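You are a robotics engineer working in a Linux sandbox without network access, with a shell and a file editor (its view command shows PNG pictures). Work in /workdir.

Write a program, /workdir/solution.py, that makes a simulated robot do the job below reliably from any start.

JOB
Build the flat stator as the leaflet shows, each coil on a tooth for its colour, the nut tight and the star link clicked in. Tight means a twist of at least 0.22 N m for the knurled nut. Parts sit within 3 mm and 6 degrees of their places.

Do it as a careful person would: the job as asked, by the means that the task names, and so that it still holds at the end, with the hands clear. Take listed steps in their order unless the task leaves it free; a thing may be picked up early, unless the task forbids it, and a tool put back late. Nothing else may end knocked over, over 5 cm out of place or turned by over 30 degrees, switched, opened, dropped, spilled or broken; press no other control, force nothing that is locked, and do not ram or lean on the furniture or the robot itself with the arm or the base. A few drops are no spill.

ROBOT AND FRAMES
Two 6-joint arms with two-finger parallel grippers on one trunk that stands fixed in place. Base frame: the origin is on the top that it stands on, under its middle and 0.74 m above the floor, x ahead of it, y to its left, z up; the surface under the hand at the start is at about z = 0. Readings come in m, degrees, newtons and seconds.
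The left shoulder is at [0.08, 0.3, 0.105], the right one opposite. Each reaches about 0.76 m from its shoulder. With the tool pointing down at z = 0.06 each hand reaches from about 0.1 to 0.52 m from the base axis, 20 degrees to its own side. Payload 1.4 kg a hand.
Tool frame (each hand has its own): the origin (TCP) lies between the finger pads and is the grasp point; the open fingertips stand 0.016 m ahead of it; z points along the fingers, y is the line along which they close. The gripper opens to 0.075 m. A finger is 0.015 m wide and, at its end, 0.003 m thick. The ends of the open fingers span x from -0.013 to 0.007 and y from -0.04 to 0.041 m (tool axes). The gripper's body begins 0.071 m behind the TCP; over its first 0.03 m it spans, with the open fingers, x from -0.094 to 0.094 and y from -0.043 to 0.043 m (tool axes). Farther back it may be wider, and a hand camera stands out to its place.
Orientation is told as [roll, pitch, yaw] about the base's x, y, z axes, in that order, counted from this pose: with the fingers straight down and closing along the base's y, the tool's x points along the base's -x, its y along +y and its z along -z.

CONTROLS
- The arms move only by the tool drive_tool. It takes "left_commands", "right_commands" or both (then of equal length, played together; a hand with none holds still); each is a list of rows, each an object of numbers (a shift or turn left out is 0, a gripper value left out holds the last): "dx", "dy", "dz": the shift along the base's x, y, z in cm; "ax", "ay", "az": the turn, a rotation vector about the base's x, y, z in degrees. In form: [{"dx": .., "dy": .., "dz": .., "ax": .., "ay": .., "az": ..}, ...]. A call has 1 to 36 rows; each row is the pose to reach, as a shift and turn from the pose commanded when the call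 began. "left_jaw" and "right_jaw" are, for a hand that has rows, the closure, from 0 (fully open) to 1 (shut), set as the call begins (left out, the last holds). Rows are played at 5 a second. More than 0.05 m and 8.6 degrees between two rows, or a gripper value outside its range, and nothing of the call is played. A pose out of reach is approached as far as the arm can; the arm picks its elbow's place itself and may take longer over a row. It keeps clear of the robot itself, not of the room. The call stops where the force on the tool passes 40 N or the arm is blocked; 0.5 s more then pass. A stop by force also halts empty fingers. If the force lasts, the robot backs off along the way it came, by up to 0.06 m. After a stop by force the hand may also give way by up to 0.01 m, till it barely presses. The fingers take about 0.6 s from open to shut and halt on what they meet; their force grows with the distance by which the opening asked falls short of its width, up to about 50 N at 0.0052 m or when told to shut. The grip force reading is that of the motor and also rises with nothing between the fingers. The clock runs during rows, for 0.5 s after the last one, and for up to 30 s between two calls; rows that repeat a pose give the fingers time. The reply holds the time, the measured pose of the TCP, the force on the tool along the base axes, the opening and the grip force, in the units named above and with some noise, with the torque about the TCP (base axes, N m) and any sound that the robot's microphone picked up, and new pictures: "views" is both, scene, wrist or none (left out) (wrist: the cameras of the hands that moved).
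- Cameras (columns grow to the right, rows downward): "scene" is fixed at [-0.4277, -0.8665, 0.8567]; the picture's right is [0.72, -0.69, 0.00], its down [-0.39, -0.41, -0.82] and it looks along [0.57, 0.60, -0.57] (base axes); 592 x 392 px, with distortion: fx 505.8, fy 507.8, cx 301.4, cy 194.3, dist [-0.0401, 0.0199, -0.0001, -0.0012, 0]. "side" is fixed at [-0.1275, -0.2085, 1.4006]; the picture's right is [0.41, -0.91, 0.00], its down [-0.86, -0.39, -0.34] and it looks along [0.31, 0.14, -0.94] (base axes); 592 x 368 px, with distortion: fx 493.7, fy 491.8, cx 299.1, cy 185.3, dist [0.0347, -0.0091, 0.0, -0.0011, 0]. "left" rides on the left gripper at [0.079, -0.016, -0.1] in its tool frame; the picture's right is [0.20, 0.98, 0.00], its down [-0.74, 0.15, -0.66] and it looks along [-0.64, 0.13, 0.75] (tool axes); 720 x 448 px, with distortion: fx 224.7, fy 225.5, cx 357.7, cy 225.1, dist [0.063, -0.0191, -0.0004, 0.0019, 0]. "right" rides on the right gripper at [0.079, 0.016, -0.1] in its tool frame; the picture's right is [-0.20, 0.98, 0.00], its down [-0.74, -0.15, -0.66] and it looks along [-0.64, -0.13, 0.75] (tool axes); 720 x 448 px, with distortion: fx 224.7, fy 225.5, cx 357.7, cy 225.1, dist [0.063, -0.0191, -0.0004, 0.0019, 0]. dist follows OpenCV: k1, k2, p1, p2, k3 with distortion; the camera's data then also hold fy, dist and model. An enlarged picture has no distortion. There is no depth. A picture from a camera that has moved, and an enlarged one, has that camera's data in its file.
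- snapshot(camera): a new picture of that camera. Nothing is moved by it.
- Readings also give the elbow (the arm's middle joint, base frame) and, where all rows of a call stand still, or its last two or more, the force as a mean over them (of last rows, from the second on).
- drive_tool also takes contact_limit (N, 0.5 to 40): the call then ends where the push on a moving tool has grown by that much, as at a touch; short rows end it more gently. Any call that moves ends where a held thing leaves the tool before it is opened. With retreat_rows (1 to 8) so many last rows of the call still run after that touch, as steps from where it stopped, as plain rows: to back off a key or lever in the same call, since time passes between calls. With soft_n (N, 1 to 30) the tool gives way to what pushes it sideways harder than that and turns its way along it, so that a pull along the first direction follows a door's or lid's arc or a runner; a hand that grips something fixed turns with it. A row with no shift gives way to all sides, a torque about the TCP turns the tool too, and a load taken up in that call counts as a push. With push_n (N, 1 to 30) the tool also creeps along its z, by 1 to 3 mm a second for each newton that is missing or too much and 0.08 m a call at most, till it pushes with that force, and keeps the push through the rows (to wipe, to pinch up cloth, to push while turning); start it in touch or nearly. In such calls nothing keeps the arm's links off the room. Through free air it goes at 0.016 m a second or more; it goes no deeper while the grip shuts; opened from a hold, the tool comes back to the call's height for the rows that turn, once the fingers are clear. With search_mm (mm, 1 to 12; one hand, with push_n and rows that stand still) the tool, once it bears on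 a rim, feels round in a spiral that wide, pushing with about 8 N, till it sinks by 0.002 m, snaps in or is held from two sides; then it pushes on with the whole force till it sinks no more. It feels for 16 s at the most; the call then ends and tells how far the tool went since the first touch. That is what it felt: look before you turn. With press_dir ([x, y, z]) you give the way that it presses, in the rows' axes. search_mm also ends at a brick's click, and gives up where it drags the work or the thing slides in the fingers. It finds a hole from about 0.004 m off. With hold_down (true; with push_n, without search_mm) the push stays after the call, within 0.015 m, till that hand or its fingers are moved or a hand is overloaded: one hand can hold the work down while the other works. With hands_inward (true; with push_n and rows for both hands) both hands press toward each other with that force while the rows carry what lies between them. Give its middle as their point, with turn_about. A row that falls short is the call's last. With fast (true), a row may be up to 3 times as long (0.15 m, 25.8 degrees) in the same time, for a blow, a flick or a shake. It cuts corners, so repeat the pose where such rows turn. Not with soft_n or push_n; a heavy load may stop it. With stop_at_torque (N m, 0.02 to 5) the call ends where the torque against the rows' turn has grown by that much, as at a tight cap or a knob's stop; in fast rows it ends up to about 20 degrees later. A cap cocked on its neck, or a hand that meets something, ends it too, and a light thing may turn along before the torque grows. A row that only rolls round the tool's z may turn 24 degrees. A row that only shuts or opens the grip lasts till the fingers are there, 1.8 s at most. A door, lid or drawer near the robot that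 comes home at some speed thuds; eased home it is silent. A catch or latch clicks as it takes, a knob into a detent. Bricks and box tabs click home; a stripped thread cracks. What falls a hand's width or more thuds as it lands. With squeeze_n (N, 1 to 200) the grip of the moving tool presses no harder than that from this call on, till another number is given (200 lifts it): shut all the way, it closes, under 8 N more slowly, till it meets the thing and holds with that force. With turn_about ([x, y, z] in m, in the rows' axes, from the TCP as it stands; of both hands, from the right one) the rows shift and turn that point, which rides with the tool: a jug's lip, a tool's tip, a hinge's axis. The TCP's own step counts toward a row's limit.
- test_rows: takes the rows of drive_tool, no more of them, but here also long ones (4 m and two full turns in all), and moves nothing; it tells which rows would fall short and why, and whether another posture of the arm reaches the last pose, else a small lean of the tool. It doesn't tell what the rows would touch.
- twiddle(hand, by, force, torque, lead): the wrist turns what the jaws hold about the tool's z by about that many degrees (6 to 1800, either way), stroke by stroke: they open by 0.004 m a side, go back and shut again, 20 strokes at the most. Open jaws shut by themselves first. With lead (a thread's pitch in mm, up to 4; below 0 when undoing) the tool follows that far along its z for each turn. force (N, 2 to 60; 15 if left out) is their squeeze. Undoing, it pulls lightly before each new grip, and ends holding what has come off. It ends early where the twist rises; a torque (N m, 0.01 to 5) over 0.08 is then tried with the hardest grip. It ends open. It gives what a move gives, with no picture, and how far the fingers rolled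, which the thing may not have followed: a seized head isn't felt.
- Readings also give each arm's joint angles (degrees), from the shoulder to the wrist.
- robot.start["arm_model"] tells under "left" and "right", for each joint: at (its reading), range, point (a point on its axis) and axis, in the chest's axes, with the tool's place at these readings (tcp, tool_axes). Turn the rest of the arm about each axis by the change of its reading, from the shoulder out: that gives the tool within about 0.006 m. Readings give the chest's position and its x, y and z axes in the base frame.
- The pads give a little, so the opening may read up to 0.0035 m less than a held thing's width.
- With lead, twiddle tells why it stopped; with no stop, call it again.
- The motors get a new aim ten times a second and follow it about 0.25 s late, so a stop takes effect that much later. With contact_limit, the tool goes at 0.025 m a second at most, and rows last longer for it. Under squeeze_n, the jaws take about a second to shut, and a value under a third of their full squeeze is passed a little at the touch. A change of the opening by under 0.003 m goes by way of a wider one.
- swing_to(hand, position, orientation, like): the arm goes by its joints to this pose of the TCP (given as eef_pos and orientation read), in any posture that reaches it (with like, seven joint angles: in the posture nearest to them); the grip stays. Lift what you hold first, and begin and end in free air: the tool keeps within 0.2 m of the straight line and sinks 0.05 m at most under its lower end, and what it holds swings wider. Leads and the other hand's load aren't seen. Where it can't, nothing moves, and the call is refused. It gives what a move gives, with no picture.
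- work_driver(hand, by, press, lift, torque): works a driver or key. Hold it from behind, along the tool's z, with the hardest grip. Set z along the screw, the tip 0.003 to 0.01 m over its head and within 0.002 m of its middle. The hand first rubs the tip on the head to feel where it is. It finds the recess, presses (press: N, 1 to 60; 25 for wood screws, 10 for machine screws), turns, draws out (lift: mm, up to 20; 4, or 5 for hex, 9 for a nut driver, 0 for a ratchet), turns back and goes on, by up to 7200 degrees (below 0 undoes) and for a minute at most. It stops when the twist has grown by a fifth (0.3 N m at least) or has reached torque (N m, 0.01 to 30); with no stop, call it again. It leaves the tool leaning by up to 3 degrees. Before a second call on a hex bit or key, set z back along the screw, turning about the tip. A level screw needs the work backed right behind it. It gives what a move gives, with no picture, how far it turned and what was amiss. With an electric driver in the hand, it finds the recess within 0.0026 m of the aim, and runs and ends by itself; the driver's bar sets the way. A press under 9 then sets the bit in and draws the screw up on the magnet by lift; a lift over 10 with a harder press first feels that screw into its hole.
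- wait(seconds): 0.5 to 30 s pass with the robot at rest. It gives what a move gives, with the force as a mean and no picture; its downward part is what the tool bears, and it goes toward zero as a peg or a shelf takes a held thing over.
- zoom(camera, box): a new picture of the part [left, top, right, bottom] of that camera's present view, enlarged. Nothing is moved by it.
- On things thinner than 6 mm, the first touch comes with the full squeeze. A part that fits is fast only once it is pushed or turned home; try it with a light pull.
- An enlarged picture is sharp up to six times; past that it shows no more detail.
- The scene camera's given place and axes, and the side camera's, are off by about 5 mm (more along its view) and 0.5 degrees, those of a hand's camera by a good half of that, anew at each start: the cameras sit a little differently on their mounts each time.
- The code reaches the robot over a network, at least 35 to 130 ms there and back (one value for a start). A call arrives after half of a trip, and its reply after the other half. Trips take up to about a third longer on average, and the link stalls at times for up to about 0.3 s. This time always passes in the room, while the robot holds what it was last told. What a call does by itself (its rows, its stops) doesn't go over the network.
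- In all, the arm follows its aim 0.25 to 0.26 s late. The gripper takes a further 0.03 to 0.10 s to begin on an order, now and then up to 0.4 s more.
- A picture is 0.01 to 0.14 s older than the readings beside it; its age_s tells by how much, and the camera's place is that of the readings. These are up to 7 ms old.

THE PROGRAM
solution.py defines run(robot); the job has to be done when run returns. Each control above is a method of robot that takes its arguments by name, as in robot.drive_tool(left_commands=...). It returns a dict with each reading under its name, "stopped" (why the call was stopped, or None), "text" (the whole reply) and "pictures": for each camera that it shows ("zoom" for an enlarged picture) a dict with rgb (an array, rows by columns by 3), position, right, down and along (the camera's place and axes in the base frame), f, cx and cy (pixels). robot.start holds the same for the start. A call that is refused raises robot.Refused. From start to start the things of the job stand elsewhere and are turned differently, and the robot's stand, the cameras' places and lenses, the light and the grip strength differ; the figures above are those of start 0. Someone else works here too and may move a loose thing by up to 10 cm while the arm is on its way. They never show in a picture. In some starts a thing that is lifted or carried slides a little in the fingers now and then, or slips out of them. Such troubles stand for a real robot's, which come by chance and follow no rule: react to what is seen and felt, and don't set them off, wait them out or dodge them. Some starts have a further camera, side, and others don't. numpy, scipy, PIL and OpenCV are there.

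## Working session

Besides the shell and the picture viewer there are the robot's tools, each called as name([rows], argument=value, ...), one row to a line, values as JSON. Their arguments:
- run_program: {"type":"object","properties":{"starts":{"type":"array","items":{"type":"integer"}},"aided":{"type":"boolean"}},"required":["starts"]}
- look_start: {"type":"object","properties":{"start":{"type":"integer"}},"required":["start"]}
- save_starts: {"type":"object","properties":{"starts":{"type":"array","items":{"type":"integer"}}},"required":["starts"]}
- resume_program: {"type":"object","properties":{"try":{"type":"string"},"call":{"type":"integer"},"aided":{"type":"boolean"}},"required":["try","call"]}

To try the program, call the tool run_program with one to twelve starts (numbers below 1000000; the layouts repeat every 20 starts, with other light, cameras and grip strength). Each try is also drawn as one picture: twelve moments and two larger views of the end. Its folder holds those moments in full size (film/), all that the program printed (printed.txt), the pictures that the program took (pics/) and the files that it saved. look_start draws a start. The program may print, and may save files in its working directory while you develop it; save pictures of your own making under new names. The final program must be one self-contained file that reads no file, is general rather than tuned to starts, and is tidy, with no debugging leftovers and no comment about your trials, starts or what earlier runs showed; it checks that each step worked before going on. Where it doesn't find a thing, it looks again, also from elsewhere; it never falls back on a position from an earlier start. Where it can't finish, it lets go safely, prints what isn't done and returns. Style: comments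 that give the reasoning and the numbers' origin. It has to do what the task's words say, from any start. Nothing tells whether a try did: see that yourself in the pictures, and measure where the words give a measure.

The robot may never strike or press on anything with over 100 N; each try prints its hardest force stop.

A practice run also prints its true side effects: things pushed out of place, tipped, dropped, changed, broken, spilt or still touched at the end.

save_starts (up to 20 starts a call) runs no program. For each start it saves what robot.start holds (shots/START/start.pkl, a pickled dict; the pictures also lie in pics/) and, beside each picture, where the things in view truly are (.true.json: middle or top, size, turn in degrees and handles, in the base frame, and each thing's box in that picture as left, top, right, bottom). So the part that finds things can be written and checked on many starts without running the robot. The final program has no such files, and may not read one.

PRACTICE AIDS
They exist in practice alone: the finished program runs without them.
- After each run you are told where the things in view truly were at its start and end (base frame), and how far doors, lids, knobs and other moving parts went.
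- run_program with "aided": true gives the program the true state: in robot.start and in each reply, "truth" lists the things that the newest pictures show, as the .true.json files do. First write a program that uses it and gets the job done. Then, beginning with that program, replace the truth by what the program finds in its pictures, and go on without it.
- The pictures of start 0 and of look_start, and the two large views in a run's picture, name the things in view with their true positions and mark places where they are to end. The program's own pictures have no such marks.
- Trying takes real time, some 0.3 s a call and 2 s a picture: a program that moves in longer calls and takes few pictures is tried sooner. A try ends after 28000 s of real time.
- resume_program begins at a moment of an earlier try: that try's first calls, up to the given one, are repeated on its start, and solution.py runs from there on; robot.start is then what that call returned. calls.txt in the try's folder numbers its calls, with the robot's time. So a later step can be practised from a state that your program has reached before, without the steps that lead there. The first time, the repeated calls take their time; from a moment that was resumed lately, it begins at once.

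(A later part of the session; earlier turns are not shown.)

```bash
cd /workdir && cat src/a_geom.py src/b_kin.py src/c_shapes.py
```

```text
import collections
import contextlib
import functools
import itertools
import math
from types import SimpleNamespace

import cv2
import numpy as np
from scipy.optimize import least_squares
from scipy.spatial import ConvexHull
from scipy.spatial.distance import cdist
from scipy.spatial.transform import Rotation

MM = 0.001
DEG = math.pi / 180


# ------------------------------------------------------------------ poses

def pose(xyz=(0, 0, 0), rot=None):
    out = np.eye(4)
    out[:3, 3] = xyz
    if rot is not None:
        out[:3, :3] = rot
    return out


def rot_of(vector):
    return cv2.Rodrigues(np.asarray(vector, float).reshape(3, 1))[0]


def vector_of(rot):
    return Rotation.from_matrix(rot[:3, :3]).as_rotvec()


def rot_z(angle):
    c, s = math.cos(angle), math.sin(angle)
    return np.array([[c, -s, 0], [s, c, 0], [0, 0, 1.0]])


def flat(x, y, z=0.0, yaw=0.0):
    """Pose of something that stands upright."""
    return pose((x, y, z), rot_z(yaw))


def inv(frame):
    return pose(-frame[:3, :3].T @ frame[:3, 3], frame[:3, :3].T)


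def carry(frame, points):
    """Points given in `frame`, told in the frame's parent."""
    return np.asarray(points, float) @ frame[:3, :3].T + frame[:3, 3]


def yaw_of(frame):
    return math.atan2(frame[1, 0] - frame[0, 1], frame[0, 0] + frame[1, 1])


def tilt_of(frame):
    return math.acos(min(1.0, max(-1.0, frame[2, 2])))


def wrap(angle):
    return (angle + math.pi) % (2 * math.pi) - math.pi


def norm(vector):
    return float(np.linalg.norm(vector))


def gap(a, b):
    """Shift and turn (six numbers, parent axes) that take pose a to pose b."""
    return np.concatenate([b[:3, 3] - a[:3, 3], vector_of(b[:3, :3] @ a[:3, :3].T)])


def moved(frame, step):
    """The pose shifted and turned about its own origin; the reverse of gap()."""
    return pose(frame[:3, 3] + step[:3], rot_of(step[3:6]) @ frame[:3, :3])


def raised(frame, height):
    return pose((0, 0, height)) @ frame


TOOL_DOWN = np.diag([-1.0, 1.0, -1.0])      # the tool's axes at orientation [0, 0, 0]


# ------------------------------------------------------------- kinematics
# Lengths and ranges are those of robot.start["arm_model"]. Both arms are built
# alike; the left one only counts its joints 1, 5 and 6 the other way round.
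# Angles here are zero with the upper arm upright, the forearm level and the
# tool pointing down.

ARM_FOOT = {"left": np.array([0.06, 0.3, 0.105]), "right": np.array([0.06, -0.3, 0.105])}
LINKS = np.array([[0, 0, 0], [0.02, 0, 0], [0, 0, 0.264], [0.245, 0, 0.06],
                  [0, 0, -0.074], [0, 0, 0], [-0.044, 0, -0.1663]])
AXES = np.array([[0, 0, 1], [0, 1, 0], [0, 1, 0], [0, 1, 0], [-1, 0, 0], [0, 0, -1.0]])
JOINT_LOW = np.radians([-148, -88, -63, -178, -88, -118])       # the elbow is kept 13 degrees from straight
JOINT_HIGH = np.radians([148, 118, 85, -2, 88, 118])


def joints_of(side, reading):
    angles = np.delete(np.array(reading, float), 2) - [0, 0, 90, 90, 90, 0]
    if side == "left":
        angles *= [-1, 1, 1, 1, -1, -1]
    return np.radians(angles)


def chain(side, joints):
    """The tool's pose, and a point on each joint's axis with its direction."""
    place, rot = ARM_FOOT[side], np.eye(3)
    points, axes = [], []
    for link, axis, angle in zip(LINKS, AXES, joints):
        place = place + rot @ link
        points.append(place)
        axes.append(rot @ axis)
        rot = rot @ rot_of(axis * angle)
    return pose(place + rot @ LINKS[6], rot @ TOOL_DOWN), np.array(points), np.array(axes)


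def forward(side, joints):
    return chain(side, joints)[0]


def jacobian(side, joints):
    tool, points, axes = chain(side, joints)
    return np.vstack([np.cross(axes, tool[:3, 3] - points).T, axes.T])


def inverse(side, tool):
    """Joint angles (elbow up) for a pose of the tool; None beyond the arm's length."""
    hand = tool[:3, :3] @ TOOL_DOWN
    wrist = tool[:3, 3] - hand @ LINKS[6] - ARM_FOOT[side]
    swing = math.atan2(wrist[1], wrist[0])
    hand = rot_z(-swing) @ hand
    pitch = math.atan2(hand[0, 2], hand[2, 2])
    lean = math.asin(min(1.0, max(-1.0, hand[1, 2])))
    roll = math.atan2(-hand[1, 0], hand[1, 1])
    out = math.hypot(wrist[0], wrist[1]) - LINKS[1, 0] - LINKS[4, 2] * math.sin(pitch)
    up = wrist[2] - LINKS[4, 2] * math.cos(pitch)
    upper, fore, span = LINKS[2, 2], math.hypot(LINKS[3, 0], LINKS[3, 2]), math.hypot(out, up)
    if not abs(upper - fore) < span < upper + fore:
        return None
    bend = math.acos((span ** 2 - upper ** 2 - fore ** 2) / (2 * upper * fore))
    shoulder = math.atan2(out, up) - math.atan2(fore * math.sin(bend), upper + fore * math.cos(bend))
    elbow = bend - math.atan2(LINKS[3, 0], LINKS[3, 2])
    return np.array([swing, shoulder, elbow, pitch - shoulder - elbow, lean, roll])


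def joint_room(joints):
    """The least angle that any joint has left before its end."""
    if joints is None:
        return -math.inf
    return float(min((joints - JOINT_LOW).min(), (JOINT_HIGH - joints).min()))


def joint_steps(side, stops, shift, turn):
    """Postures along straight lines between the stops, at most this shift and turn of the tool apart."""
    way = [stops[0]]
    for start, end in zip(stops, stops[1:]):
        rates = np.array([jacobian(side, joints) @ (end - start) for joints in np.linspace(start, end, 4)])
        count = max(np.linalg.norm(rates[:, :3], axis=1).max() / shift,
                    np.linalg.norm(rates[:, 3:], axis=1).max() / turn)
        way.extend(np.linspace(start, end, int(count) + 2)[1:])
    return way


def camera_mount(side):
    """A hand's camera in its tool frame, as the robot's data give it."""
    s = 1 if side == "right" else -1
    right, along = np.array([-0.2028 * s, 0.9792, 0]), np.array([-0.6432, -0.1332 * s, 0.754])
    axes = Rotation.from_matrix(np.column_stack([right, np.cross(along, right), along]))
    return pose((0.0785, 0.0163 * s, -0.1005), axes.as_matrix())


# ----------------------------------------------------------------- shapes
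# A thing is located by fitting its edges to a picture. Each edge has a key:
# weights for red, green and blue whose sum is higher on the thing's side of
# the edge than on anything that may lie behind it. If the fourth number is 1,
# the sum must also be above zero there, which rules out the edges of grey things.

LIGHTER = (0.33, 0.33, 0.33, 0)
DARKER = (-0.33, -0.33, -0.33, 0)
TANNER = (0.8, 0.0, -0.8, 0)
PALER = (0.5, 0.1, 0.4, 0)
LESS_TAN = (-0.8, 0.0, 0.6, 0)
LESS_GREEN = (0.8, -0.9, 0.0, 0)
GREENER = (-0.8, 0.8, -0.15, 0)
YELLOWER = (0.3, 0.5, -0.8, 0)
BRASSIER = (0.3, 0.5, -1.3, 0)
COIL_KEYS = {"red": (0.7, -0.7, 0.0, 1), "yellow": (0.3, 0.5, -0.85, 1), "blue": (-0.6, -0.1, 0.7, 1)}
UP = np.array([0, 0, 1.0])


def circle(radius, corners=36, centre=(0, 0)):
    angles = np.arange(corners) * 2 * math.pi / corners
    return np.column_stack([np.cos(angles), np.sin(angles)]) * radius + centre


def trapezium(x0, x1, half0, half1):
    """Outline from x0 to x1, with these half widths at its two ends."""
    return np.array([[x0, -half0], [x1, -half1], [x1, half1], [x0, half0]], float)


def shrunk(outline, by):
    """The outline with each of its sides moved inward."""
    sides = np.roll(outline, -1, axis=0) - outline
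    inward = sides[:, ::-1] * [-1, 1] / np.linalg.norm(sides, axis=1, keepdims=True)
    before = np.roll(inward, 1, axis=0)
    return outline + by * (inward + before) / (1 + (inward * before).sum(1, keepdims=True))


def at_height(outline, z):
    return np.column_stack([outline, np.full(len(outline), z)])


def lump(points):
    """The planes (normal, offset) that bound the convex hull of some points."""
    return np.unique(ConvexHull(points).equations.round(7), axis=0)


def placed(lumps, frame):
    back = inv(frame)
    return [planes @ back for planes in lumps]


class Shape:
    """Edge points to look for and convex lumps that hide them; built in mm, kept in m."""

    def __init__(self, spacing, roughness=0.35):
        self.spacing, self.roughness = spacing, roughness * MM
        self.rows = np.zeros((0, 16))
        self.lumps = []

    def edge(self, start, end, face, other, key, trim=0.0):
        """An edge with its face on the left. It shows while both normals point to the camera."""
        start, end = np.asarray(start, float), np.asarray(end, float)
        length = norm(end - start)
        along = (end - start) / length
        count = max(1, round((length - 2 * trim) / self.spacing))
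        steps = trim + (np.arange(count) + 0.5) / count * (length - 2 * trim)
        rows = [np.concatenate([(start + s * along) * MM, along, face, other, key]) for s in steps]
        self.rows = np.vstack([self.rows, rows])

    def loop(self, outline, z, far=None, near=None, foot=None, under=None, brim=None, trim=0.0):
        """Edges of upright walls round an outline (anticlockwise; clockwise for a hole).

        Keys are given for the top edge where its wall is turned away (far) or shows
        (near), for the lower edge of a wall that shows (foot), and for the edge of an
        underside that shows, where its wall is turned away (under) or shows too (brim).
        """
        points = at_height(outline, z)
        for a, b in zip(points, np.roll(points, -1, axis=0)):
            wall = np.cross(b - a, UP) / norm(b - a)
            if far:
                self.edge(a, b, UP, -wall, far, trim)
            if near:
                self.edge(a, b, UP, wall, near, trim)
            if foot:
                self.edge(a, b, wall, UP + 0.3 * wall, foot, trim)
            if under:
                self.edge(b, a, -UP, -wall, under, trim)
            if brim:
                self.edge(b, a, -UP, wall, brim, trim)

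    def chamfer(self, outline, z, inset, rise, far=None, near=None, trim=0.0):
        """Edges of a chamfer that rises inward from walls that end at z."""
        low, high = at_height(outline, z), at_height(shrunk(outline, inset), z + rise)
        for i in range(len(low)):
            a, b = low[i - 1], low[i]
            wall = np.cross(b - a, UP) / norm(b - a)
            slope = (wall * rise + UP * inset) / math.hypot(rise, inset)
            if near:
                self.edge(a, b, slope, wall, near, trim)
            if far:
                self.edge(a, b, slope, -wall, far, trim)
                self.edge(high[i - 1], high[i], UP, -slope, far, trim)

    def bevelled_box(self, middle, halves, bevel, key):
        """The edges of a box, each where it is the silhouette: one of its two faces shows and the other doesn't."""
        signs = np.array(list(itertools.product((1, -1), repeat=3)))
        points = np.vstack([middle + signs * (halves - bevel * (1 - axis)) for axis in np.eye(3)])
        for front, back in itertools.permutations(lump(points), 2):
            ends = [p for p in points if all(abs(plane @ [*p, 1]) < 1e-3 for plane in (front, back))]
            ends.sort(key=lambda p: p @ np.cross(front[:3], back[:3]))
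            if len(ends) == 2 and norm(ends[1] - ends[0]) > 2 * bevel:
                # The longer a normal, the flatter a view counts. A side seen very flat mirrors the bench.
                self.edge(*ends, front[:3] * (0.5 if abs(front[:3]).max() > 0.99 else 20), -20 * back[:3], key, 0.8)

    def double(self, z):
        """Add the edges so far once more, turned upside down about the line along x at this height."""
        flipped = self.rows * ([1, -1, -1] * 4 + [1] * 4)
        flipped[:, 2] += 2 * z * MM
        self.rows = np.vstack([self.rows, flipped])

    def solid(self, outline, z0, z1):
        self.lumps.append(lump(np.vstack([at_height(outline, z0), at_height(outline, z1)]) * MM))


# Sizes in mm, measured in enlarged pictures of the parts taken from many sides.
# The core's frame stands on the bench under the stud, with the socket toward -x.
# A loose part's frame is in the middle of its underside.

CORE = SimpleNamespace(
    rim_out=77.12, rim_in=71.95, rim_top=20.51, rim_foot=4.76, rim_inset=0.64, rim_rise=0.93, floor=15.0,
    tooth_in=39.14, tooth_out=60.83, tooth_half_in=6.74, tooth_half_out=14.58,
    tooth_wall=36.11,
    stud=5.5, stud_top=58.5,
    plate_near=-111.93, plate_far=95.02, plate_half=104.98, plate_top=4.0,
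    block_near=-104.0, block_half=18.0, block_top=20.84,
    socket_near=-100.69, socket_far=-81.5, socket_half=12.55, socket_top=27.33,
    mark_near=-100.43, mark_far=-97.6, mark_half=5.13, mark_top=27.61)
COIL = SimpleNamespace(
    inner=-17.0, outer=17.0, half_inner=11.0, half_outer=23.38, height=20.0, flange=3.0, foot=0.09,
    hole_inner=-11.46, hole_outer=11.46, hole_half_inner=7.11, hole_half_outer=15.46)
DISC = SimpleNamespace(radius=38.0, thickness=2.98, hub=14.07, hub_top=12.02, height=15.0, hole=6.56)
NUT = SimpleNamespace(foot=3.59, radius=16.83, height=14.0, collar=12.0)
LINK = SimpleNamespace(half_x=9.97, half_y=13.0, height=23.36, bevel=0.65,
                       plug=6.73, plug_x=4.8, plug_half_near=6.8, plug_half_far=9.0,
                       mark_near=-10.36, mark_far=-6.58, mark_half=5.1, mark_top=24.2, mark_foot=6.95)


def tooth_angle(tooth):
    """Teeth are counted anticlockwise from the one beside the socket."""
    return math.pi + tooth * 40 * DEG


def tooth_outline(tooth):
    outline = trapezium(CORE.tooth_in, CORE.tooth_out, CORE.tooth_half_in, CORE.tooth_half_out)
    return outline @ rot_z(tooth_angle(tooth))[:2, :2].T


def core_shape():
    c, shape = CORE, Shape(3.0)
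    shape.chamfer(circle(c.rim_out, 40), c.rim_top - c.rim_rise, c.rim_inset, c.rim_rise, TANNER, LIGHTER)
    shape.loop(circle(c.rim_out, 40), c.rim_foot, foot=TANNER)
    shape.loop(circle(c.rim_in, 40)[::-1], c.rim_top, far=TANNER, near=TANNER)
    shape.solid(circle(c.rim_out - 0.6, 18), c.rim_foot + 0.5, c.rim_top - 1)
    for tooth in range(9):
        shape.loop(tooth_outline(tooth), c.tooth_wall, near=LIGHTER, trim=1.5)
        shape.solid(shrunk(tooth_outline(tooth), 0.05), c.floor, c.tooth_wall + 1)
    shape.solid(circle(c.stud + 1, 8), c.floor, c.stud_top + 1)
    plate = trapezium(c.plate_near, c.plate_far, c.plate_half, c.plate_half)
    shape.spacing = 8.0
    shape.loop(plate, c.plate_top, far=LESS_GREEN, trim=2)
    shape.spacing = 1.5
    block = trapezium(c.block_near, -c.rim_out, c.block_half, c.block_half)
    shape.solid(block, c.rim_foot, c.block_top - 0.5)
    socket = trapezium(c.socket_near, c.socket_far, c.socket_half, c.socket_half)
    shape.loop(socket, c.socket_top, far=DARKER, trim=1)
    shape.loop(socket, c.block_top, foot=LESS_TAN, trim=1)
    shape.solid(socket, c.block_top + 0.5, c.socket_top - 0.5)
    mark = trapezium(c.mark_near, c.mark_far, c.mark_half, c.mark_half)
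    shape.spacing = 0.8
    shape.loop(mark, c.mark_top, far=YELLOWER, near=YELLOWER, trim=0.6)
    return shape


def coil_shape(colour):
    c, shape, key = COIL, Shape(1.2), COIL_KEYS[colour]
    outline = trapezium(c.inner, c.outer, c.half_inner, c.half_outer)
    hole = trapezium(c.hole_inner, c.hole_outer, c.hole_half_inner, c.hole_half_outer)
    lit = tuple(np.add(key, LIGHTER) * [0.7, 0.7, 0.7, 0])      # the hole's walls have the top's colour, in shade
    shape.loop(outline, c.height, far=key, trim=2.5)
    shape.loop(outline, c.height - c.flange, foot=key, trim=2.5)
    shape.loop(hole[::-1], c.height, far=lit, near=lit, trim=1.2)
    shape.loop(outline, c.foot, foot=key, trim=2.5)
    shape.double(c.height / 2)
    shape.solid(outline * 0.98, 0.5, c.height - 0.5)
    return shape


def disc_shape():
    d, shape = DISC, Shape(2.0)
    shape.loop(circle(d.radius, 72), d.thickness, far=PALER, near=LIGHTER)
    shape.loop(circle(d.radius, 72), 0, foot=TANNER)
    shape.loop(circle(d.hole, 60)[::-1], d.height, far=LIGHTER, near=LIGHTER)
    shape.loop(circle(d.hub), d.hub_top + 2, near=LIGHTER)
    shape.solid(circle(d.radius - 0.3, 18), 0, d.thickness - 0.3)
    shape.solid(circle(d.hub - 0.3, 12), 0, d.height - 0.5)
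    return shape


def nut_shape():
    """Brass mirrors what is round it, so only its knurled outline can be relied on."""
    n, shape = NUT, Shape(1.5, roughness=0.8)
    shape.loop(circle(n.radius, 110), n.height, far=BRASSIER)
    shape.loop(circle(n.radius, 110), n.foot, foot=BRASSIER)
    shape.double((n.foot + n.height) / 2)
    shape.loop(circle(n.collar, 110), 0, brim=LIGHTER)      # shows only when it lies upside down
    shape.solid(circle(n.radius - 0.3, 12), n.foot + 0.5, n.height - 0.5)
    return shape


def link_shape():
    k, shape = LINK, Shape(1.0)
    body = trapezium(-k.half_x, k.half_x, k.half_y, k.half_y)
    halves = np.array([k.half_x, k.half_y, (k.height - k.plug) / 2 + k.bevel])
    shape.bevelled_box(UP * (k.plug + k.height) / 2, halves, k.bevel, GREENER)
    shape.spacing = 0.5
    plug = trapezium(-k.plug_x, k.plug_x, k.plug_half_near, k.plug_half_far)
    shape.loop(plug, 0, under=DARKER, trim=1)
    shape.solid(plug, 0.3, k.plug)
    mark = at_height(trapezium(k.mark_near, k.mark_far, k.mark_half, k.mark_half), k.mark_top)
    front, drop = np.array([-1.0, 0, 0]), UP * (k.mark_top - k.mark_foot)
    for a, b in zip(mark, mark[1:]):
        shape.edge(a, b, UP, UP, TANNER, 0.6)
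    shape.edge(mark[3], mark[0], UP, -front, TANNER, 0.6)
    shape.spacing = 1.0
    stripe = [mark[3], mark[3] - drop, mark[0] - drop, mark[0]]
    for a, b in zip(stripe, stripe[1:]):
        shape.edge(a, b, front, front, TANNER, 0.8)
    shape.solid(body * 0.94, k.plug + 0.5, k.height - 0.5)
    return shape


# One finger in the tool's frame (mm): height z, from x to x, and thickness. It is
# a thin blade up to 11 mm behind the TCP and a thick wedge from there on.
FINGER = [(16, -8, 4, 2.2), (11, -12, 7, 3), (-11, -29, 8.5, 6.5), (-55, -64, 11, 26), (-75, -94, 11, 28)]


def finger_points(width, sections):
    """Corner points (m) of the finger on the +y side."""
    return np.array([[x, width / MM / 2 + y, z] for z, x0, x1, thick in sections
                     for x in (x0, x1) for y in (0, thick)]) * MM


def fingertip_shape(width):
    """The outline of both fingertips as the hand's camera sees it, in the tool's frame."""
    shape, front = Shape(0.7), np.array([1.0, 0, 0])
    lines = [([-23.4, 0, -7.8], [-5.9, 0, 13.8], 1.5), ([-5.9, 0, 13.8], [2, 0, 13.8], 1.5),
             ([5.4, 0, 14.2], [5.4, 2.2, 14.2], 0.4), ([6, 3.0, 12.2], [7, 5.8, -7.8], 1.5)]
    for start, end, trim in lines:
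        start, end = np.array([start, end]) + [0, width / MM / 2, 0]
        shape.edge(end, start, front, front, DARKER, trim)
        shape.edge(start * [1, -1, 1], end * [1, -1, 1], front, front, DARKER, trim)
    return shape


@functools.lru_cache(maxsize=None)
def hand_lumps(width_mm):
    """What the hand hides from its own camera, with a margin of 1.2 mm."""
    margin = np.array([[1, 1, 1], [1, -1, 1], [-1, 1, 1], [-1, -1, 1]]) * 1.2 * MM
    lumps = [lump(np.array([[x, y, z] for x in (-96, 15) for y in (-70, 70) for z in (-56, -200)]) * MM)]
    for sections in (FINGER[:3], FINGER[2:]):
        points = (finger_points(width_mm * MM, sections)[:, None] + margin).reshape(-1, 3)
        lumps += [lump(points), lump(points * [1, -1, 1])]
    return lumps
```

```bash
cd /workdir && cat src/d_vision.py src/e_room.py src/f_arm.py
```

```text
# --------------------------------------------------------------- pictures

class Picture:
    """A picture without lens distortion. Poses handed to it are in the camera's frame."""

    def __init__(self, data, gains=(1, 1, 1)):
        rgb = np.ascontiguousarray(data["rgb"])
        self.f, self.centre = data["f"], np.array([data["cx"], data["cy"]]) - 0.5
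        if data.get("dist") is not None:
            plain = np.array([[self.f, 0, self.centre[0]], [0, self.f, self.centre[1]], [0, 0, 1]])
            lens = plain.copy()
            lens[1, 1] = data["fy"]
            maps = cv2.initUndistortRectifyMap(lens, np.asarray(data["dist"], float), None, plain,
                                               rgb.shape[1::-1], cv2.CV_32FC1)
            rgb = cv2.remap(rgb, *maps, cv2.INTER_LINEAR, borderMode=cv2.BORDER_REPLICATE)
        self.rgb = rgb.astype(np.float32) * np.float32(gains)
        self.size = np.array(rgb.shape[1::-1])
        axes = Rotation.from_matrix(np.column_stack([data["right"], data["down"], data["along"]]))
        self.place = pose(data["position"], axes.as_matrix())

    def pixels(self, points):
        return self.centre + self.f * points[..., :2] / np.maximum(points[..., 2:], 1e-3)

    def shows(self, pixels, border=3):
        return ((pixels >= border) & (pixels <= self.size - 1 - border)).all(axis=-1)

    def colours(self, pixels):
        pixels = pixels.astype(np.float32)
        return cv2.remap(self.rgb, pixels[..., 0], pixels[..., 1], cv2.INTER_LINEAR,
                         borderMode=cv2.BORDER_REPLICATE)


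def hidden(points, lumps):
    """Which points have one of the lumps between them and the camera."""
    out = np.zeros(len(points), bool)
    for planes in lumps:
        slope = points @ planes[:, :3].T
        slope[slope == 0] = 1e-12
        cut = -planes[:, 3] / slope
        enter = np.where(slope < 0, cut, 0).max(axis=1, initial=0)
        leave = np.where(slope > 0, cut, 1).min(axis=1, initial=0.999)
        out |= enter < leave
    return out


def edges_in_view(picture, shape, frame, blockers):
    """Numbers of the shape's edge points that the picture should show."""
    rows, eye = shape.rows, inv(frame)[:3, 3]
    sight = eye - rows[:, :3]
    sight /= np.linalg.norm(sight, axis=1, keepdims=True)
    points = carry(frame, rows[:, :3])
    facing = ((sight * rows[:, 6:9]).sum(1) > 0.12) & ((sight * rows[:, 9:12]).sum(1) > 0.05)
    chosen = np.flatnonzero(facing & (points[:, 2] > 0.02) & picture.shows(picture.pixels(points)))
    return chosen[~hidden(points[chosen], placed(shape.lumps, frame) + list(blockers))]


def edge_geometry(picture, rows, frame):
    """Pixels, outward normals in the picture, and how far a step of the pose moves each along its normal."""
    points = carry(frame, rows[:, :3])
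    pixels = picture.pixels(points)
    along = picture.pixels(points + rows[:, 3:6] @ frame[:3, :3].T * 1e-4) - pixels
    along /= np.linalg.norm(along, axis=1, keepdims=True) + 1e-12
    normals = np.column_stack([-along[:, 1], along[:, 0]])
    depth = points[:, 2:]
    pull = np.hstack([normals, -(normals * points[:, :2]).sum(1, keepdims=True) / depth]) * picture.f / depth
    pull = pull @ frame[:3, :3]
    return pixels, normals, np.hstack([pull, np.cross(rows[:, :3], pull)])


EDGE_MIN = 1.2      # grey levels a pixel; the grain gives about a third of this


def nearest_edges(picture, pixels, normals, keys, reach):
    """Offset (pixels) and strength of the best edge near each point; strength 0 where there is none."""
    across = np.arange(-reach - 3, reach + 4)[None, :, None] * normals[:, None]
    along = normals[:, None, ::-1] * [1, -1]
    colours = sum(picture.colours(pixels[:, None] + across + along * s) for s in (-2, -1, 0, 1, 2)) / 5
    level = (colours * keys[:, None, :3]).sum(axis=2)
    fall = (2 * (level[:, 1:-3] - level[:, 3:-1]) + level[:, :-4] - level[:, 4:]) / 8
    before, here, after = fall[:, :-2], fall[:, 1:-1], fall[:, 2:]
    coloured = (keys[:, 3:] == 0) | (level[:, :-6] > 4)
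    peaks = np.where((here >= before) & (here > after) & (here > EDGE_MIN) & coloured, here, 0)
    steps = np.arange(-reach, reach + 1)
    best = np.arange(len(pixels)), np.argmax(np.sqrt(peaks) * np.exp(-0.7 * (steps / reach) ** 2), axis=1)
    curve = np.minimum(before[best] - 2 * here[best] + after[best], -1e-6)
    return steps[best[1]] + np.clip(0.5 * (before[best] - after[best]) / curve, -1, 1), peaks[best]


def nudged(frame, step):
    """The pose after a step of six numbers in its own axes."""
    return frame @ pose(step[:3], rot_of(step[3:]))


def own_gap(a, b):
    return gap(np.eye(4), inv(a) @ b)


def spread(shift_mm, height_mm, tilt_deg, turn_deg):
    """How far a pose may be off, in the thing's own axes."""
    return np.array([shift_mm * MM, shift_mm * MM, height_mm * MM, tilt_deg * DEG, tilt_deg * DEG, turn_deg * DEG])


def fit_shape(picture, shape, frame, doubt, reach, blockers=(), expected=None):
    """Pull a pose onto the edges in the picture, looking at first `reach` pixels to each side.

    `doubt` ties it loosely to the expected pose. The result tells the pose, the
    share of the edge points in view that were found, their number, and how well
    each way of moving is pinned (the inverse of the covariance).
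    """
    expected = frame if expected is None else expected
    tie = np.diag(doubt ** -2.0)
    reaches = [3, 2, 2]
    while reaches[0] < reach:
        reaches.insert(0, min(math.ceil(reaches[0] * 1.5), math.ceil(reach)))
    for span in reaches[:1] + reaches:
        rows = shape.rows[edges_in_view(picture, shape, frame, blockers)]
        if len(rows) < 12:
            return SimpleNamespace(pose=frame, share=0.0, found=0, firmness=np.zeros((6, 6)))
        pixels, normals, slopes = edge_geometry(picture, rows, frame)
        offsets, strengths = nearest_edges(picture, pixels, normals, rows[:, 12:], span)
        # Neighbouring points err together, so all of them count as 40 at the most.
        trust = np.minimum(strengths / 5, 1) * min(1, 40 / len(rows))
        scale, step = max(0.4, span / 5), np.zeros(6)
        for _ in range(4):
            weights = trust / (scale ** 2 + (offsets - slopes @ step) ** 2)
            firmness = slopes.T @ (slopes * weights[:, None])
            step = np.linalg.solve(firmness + tie, slopes.T @ (weights * offsets) + tie @ own_gap(frame, expected))
        frame = nudged(frame, step)
    slack = max(1.0, shape.roughness * picture.f / frame[2, 3])
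    found = (strengths > 0) & (abs(offsets - slopes @ step) < slack)
    return SimpleNamespace(pose=frame, share=float(found.mean()), found=int(found.sum()), firmness=firmness)


def slide_shape(picture, shape, frame, reach, blockers=(), steps=16):
    """The pose slid across the picture, by up to `reach` pixels, to where its edges meet most; and their score."""
    rows = shape.rows[edges_in_view(picture, shape, frame, blockers)]
    if len(rows) < 12:
        return frame, 0.0
    rows = rows[::math.ceil(len(rows) / 200)]
    pixels, normals, _ = edge_geometry(picture, rows, frame)
    stride = max(1.0, reach / steps)
    line = np.arange(-steps, steps + 1) * stride
    line = line[abs(line) < reach + 0.5]
    shifts = np.stack(np.meshgrid(line, line), axis=-1).reshape(-1, 2)
    middle, across = pixels[:, None] + shifts, normals[:, None] * (1 + stride)
    fall = ((picture.colours(middle - across) - picture.colours(middle + across)) * rows[:, None, 12:15]).sum(2)
    scores = np.clip(fall, -10, 25).mean(axis=0)
    shift = shifts[np.argmax(scores)]
    middle = pixels.mean(axis=0) - picture.centre
    rays = [np.append(p, picture.f) / math.hypot(*p, picture.f) for p in (middle, middle + shift)]
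    return pose(rot=rot_of(np.cross(*rays))) @ frame, float(scores.max())


# ------------------------------------------------------------ keeping clear
# The arm is a cloud of balls (x, y, z, radius), the room a list of convex lumps.

HUB = np.radians([0, 3, 8, -11, 0, 0])      # tool down, 0.24 m from the arm's foot and 0.14 m up
OWN_MARGIN = 0.009      # the robot will not bring a hand nearer than this to its own arm


def beads(start, end, radius, count):
    return np.column_stack([np.linspace(start, end, count), np.full(count, radius)])


def rolled(frame, balls):
    return np.column_stack([carry(frame, balls[:, :3]), balls[:, 3]])


@functools.lru_cache(maxsize=None)
def hand_balls(side, width_mm):
    """Fingers, rails, motor and the camera on its stalk, in the tool's frame."""
    balls, table = [], np.array(FINGER[::-1], float)
    for z in (15, 10, 3, -4, -11, -20, -31, -43, -55, -70):
        x0, x1, thick = (np.interp(z, table[:, 0], column) for column in table.T[1:])
        r, count = thick / 2, math.ceil((x1 - x0) / max(thick * 0.8, 7)) + 1
        for y in (width_mm / 2 + r, -width_mm / 2 - r):
            balls.append(beads([x0 + r, y, z], [x1 - r, y, z], r, count))
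    balls += [beads([x, -30, -86], [x, 30, -86], 18, 4) for x in (-78, -52, -26, -2)]
    balls.append(beads([-44, 0, -110], [-44, 0, -175], 35, 3))
    eye = camera_mount(side)[:3, 3] / MM
    balls += [beads([-10, eye[1], -115], eye + [0, 0, -12], 10, 7), beads(eye, eye + [10, 0, -12], 17, 2)]
    return np.vstack(balls) * MM


def arm_balls(side, joints, hand):
    """Balls of the hand with its wrist, of the forearm, and of the upper arm with its shoulder."""
    tool, points, axes = chain(side, joints)
    wrist = beads(points[4] - axes[4] * 0.035, points[4] - axes[4] * 0.065, 0.037, 2)
    shoulder = beads(points[1] - axes[1] * 0.018, points[1] + axes[1] * 0.018, 0.04, 2)
    span = points[3] - points[2]
    kink = points[2] + 0.2 * (span + np.cross(span, axes[2]))
    return (np.vstack([rolled(tool, hand), wrist]),
            np.vstack([beads(points[2], kink, 0.055, 2), beads(kink, points[3], 0.042, 6)]),
            np.vstack([shoulder, beads(points[1], points[2], 0.035, 7)]))


def ball_gap(some, others):
    return float((cdist(some[:, :3], others[:, :3]) - some[:, 3:] - others[:, 3]).min())


def block(outline, z0, z1, margin=0.0):
    """An upright prism as a lump (sizes in mm), grown by a margin."""
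    return lump(np.vstack([at_height(outline, z0), at_height(outline, z1)]) * MM) - [0, 0, 0, margin * MM]


class Space:
    """What one arm has to keep clear of."""

    def __init__(self, side, lumps, other_arm):
        self.side, self.other_arm = side, other_arm[other_arm[:, 3] > 0.005] + [0, 0, 0, 0.02]
        self.planes = np.vstack(lumps)
        self.firsts = np.cumsum([0] + [len(planes) for planes in lumps[:-1]])

    def distances(self, points):
        beyond = points @ self.planes[:, :3].T + self.planes[:, 3]
        return np.maximum.reduceat(beyond, self.firsts, axis=1).min(axis=1)

    def clearance(self, joints, hand):
        front, fore, upper = arm_balls(self.side, joints, hand)
        balls = np.vstack([front, fore])
        return min(float((self.distances(balls[:, :3]) - balls[:, 3]).min()),
                   ball_gap(front, upper) - OWN_MARGIN, ball_gap(balls, self.other_arm))

    def passable(self, stops, hand, slope):
        """A way must keep 15 mm clear, except that it may close in on tight ends at this slope."""
        way = joint_steps(self.side, stops, 0.012, 6 * DEG)
        places = np.array([forward(self.side, joints)[:3, 3] for joints in way])
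        need = np.full(len(way), 0.015)
        for end in (0, -1):
            ramp = np.linalg.norm(places - places[end], axis=1) * slope
            need = np.minimum(need, self.clearance(way[end], hand) - 0.002 + ramp)
        coarse_first = sorted(range(len(way)), key=lambda i: (i + 2) % 4)
        return all(self.clearance(way[i], hand) >= need[i] for i in coarse_first)

    def route(self, start, goal, hand):
        """The shortest clear way that draws up or back from both ends; failing that, one by random stops."""
        dice = np.random.default_rng(0)

        def retreats(joints):
            hub = np.concatenate([joints[:1], HUB[1:5], joints[5:]])
            above = [inverse(self.side, raised(forward(self.side, joints), up)) for up in (0.03, 0.06)]
            above = [stop for stop in above if joint_room(stop) > 4 * DEG]
            return ([[]] + [[stop] for stop in above] + [[stop, hub] for stop in above[:1]]
                    + [[joints + share * (hub - joints)] for share in (0.3, 0.6, 1.0)])

        def stray(joints):
            near = joints + dice.uniform() * (HUB - joints) * [0, 1, 1, 1, 1, 0]
            near += dice.normal(size=6) * np.radians([20, 12, 12, 12, 10, 30])
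            return np.clip(near, JOINT_LOW + 5 * DEG, JOINT_HIGH - 5 * DEG)

        def length(stops):
            return np.linalg.norm(np.diff(stops, axis=0), axis=1).sum()

        outs, ins = retreats(start), retreats(goal)
        plain = sorted(([start, *out, *back[::-1], goal] for out in outs for back in ins), key=length)
        detours = sorted(([start, *outs[i % 2], stray(start), stray(goal), *ins[i // 2 % 2], goal] for i in range(150)),
                         key=length)
        for ways, slope in ((plain, 1 / 8), (plain, 1 / 30), (detours, 1 / 30)):
            for stops in ways:
                if self.passable(stops, hand, slope):
                    return stops
        return None


# ------------------------------------------------------------------ an arm

OPEN = 0.075
EMPTY = 0.002       # shut jaws that read less than this hold nothing


class Setback(Exception):
    """A step did not work. The job looks again and goes on from what it finds."""


class Arm:
    """Works in true poses: the joints' offsets, once measured, stand between these and the robot's."""

    def __init__(self, robot, side):
        self.robot, self.side = robot, side
        self.offsets, self.mount = np.zeros(6), camera_mount(side)
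        self.load, self.held = None, None       # the part in the fingers, and its pose in the tool's frame
        self.dropped = None     # a part that has slipped out, till the job has taken note of it
        self.sounds, self.shut = "", False
        self.note(robot.start)
        self.command = self.reading

    def note(self, reply):
        own = {key.split("_", 1)[1]: value for key, value in reply.items() if key.startswith(self.side + "_")}
        turn = Rotation.from_euler("xyz", own["orientation"], degrees=True).as_matrix()
        self.reading = pose(own["eef_pos"], turn @ TOOL_DOWN)
        self.angles = joints_of(self.side, own["joint angles"])
        self.width, self.force, self.torque = own["width"], np.array(own["force"]), np.array(own["ft_torque"])
        self.sounds += str(reply.get("heard") or "")

    @property
    def joints(self):
        return self.angles + self.offsets

    @property
    def tool(self):
        # The pose is read more finely than the angles, so these only give the correction.
        return self.reading @ inv(forward(self.side, self.angles)) @ forward(self.side, self.joints)

    @property
    def aim(self):
        """Where the tool would be if nothing held it back."""
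        return self.command @ inv(self.reading) @ self.tool

    @property
    def camera(self):
        return self.tool @ self.mount

    def posture(self, tool, spare=0.0):
        """True joint angles for a pose, if every joint has this much of its range to spare."""
        joints = inverse(self.side, tool)
        return joints if self.room(joints) > spare else None

    def room(self, joints):
        return -math.inf if joints is None else min(joint_room(joints), joint_room(joints - self.offsets))

    def balls(self):
        balls = hand_balls(self.side, round(self.width / MM))
        return balls if self.load is None else np.vstack([balls, rolled(self.held, self.load.kind.balls)])

    def rows(self, orders, unwind=False):
        steps = [gap(self.command, order) * np.repeat([100, 1 / DEG], 3) for order in orders]
        for last, step in zip(steps, steps[1:]):
            if unwind and norm(step[3:] - last[3:]) > 180:      # count on past half a turn
                step[3:] *= 1 - 360 / norm(step[3:])
        return {self.side + "_commands": [dict(zip(("dx", "dy", "dz", "ax", "ay", "az"), step.tolist())) for step in steps]}

    def may_pass(self, stops):
        """The robot keeps away from its own body by rules of its own, so it is asked."""
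        way = joint_steps(self.side, stops, 0.03, 8 * DEG)[:0:-1]
        orders = [forward(self.side, joints - self.offsets) for joints in way[::len(way) // 36 + 1][::-1]]
        return "fall short" not in self.robot.test_rows(**self.rows(orders, unwind=True))["text"]

    def play(self, orders, width=None, **options):
        """Drive through poses as the robot counts them. False if it stopped on the way."""
        if width is not None:
            options[self.side + "_jaw"], self.shut = float(np.clip(1 - width / OPEN, 0, 1)), width == 0
        for first in range(0, len(orders), 36):
            some = orders[first:first + 36]
            reply = self.robot.drive_tool(**self.rows(some), **options)
            self.note(reply)
            stopped = reply["stopped"] or "out of reach" in reply["text"] or "now the measured" in reply["text"]
            self.command = self.reading if stopped else some[-1]
            if self.load is not None and (self.width < EMPTY or "left the tool" in reply["text"]):
                self.dropped, self.load = self.load, None
                self.dropped.pose = self.tool @ self.held
                raise Setback(f"the {self.dropped.kind.name} has slipped out of the fingers")
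            if stopped:
                return False
        return True

    def travel(self, stops):
        """Through free air by the joints. Each stop's row is doubled, or the lagging arm would cut the corner."""
        way, stops = [], [inverse(self.side, self.aim), *stops[1:]]
        for leg in zip(stops, stops[1:]):
            way += joint_steps(self.side, leg, 0.03, 8 * DEG)[1:] + [leg[1]]
        if not self.play([forward(self.side, joints - self.offsets) for joints in way]):
            raise Setback(f"the {self.side} arm was stopped on its way")

    def follow(self, path, width=None, **options):
        """Along true poses, one a row."""
        way = [self.posture(tool) for tool in path]
        if any(joints is None for joints in way):
            raise Setback(f"the {self.side} arm does not reach that far")
        return self.play([forward(self.side, joints - self.offsets) for joints in way], width, **options)

    def glide(self, goal, pace=0.008, width=None, **options):
        """In a straight line, `pace` metres a row."""
        start = self.aim
        step = gap(start, goal)
        count = int(max(norm(step[:3]) / pace, norm(step[3:]) / (6 * DEG))) + 1
        return self.follow([moved(start, step * (i + 1) / count) for i in range(count)], width, **options)

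    def rise(self, height, pace=0.008, **options):
        return self.glide(raised(self.aim, height), pace, **options)

    def jaws(self, width, **options):
        self.play([self.command], width, **options)
```

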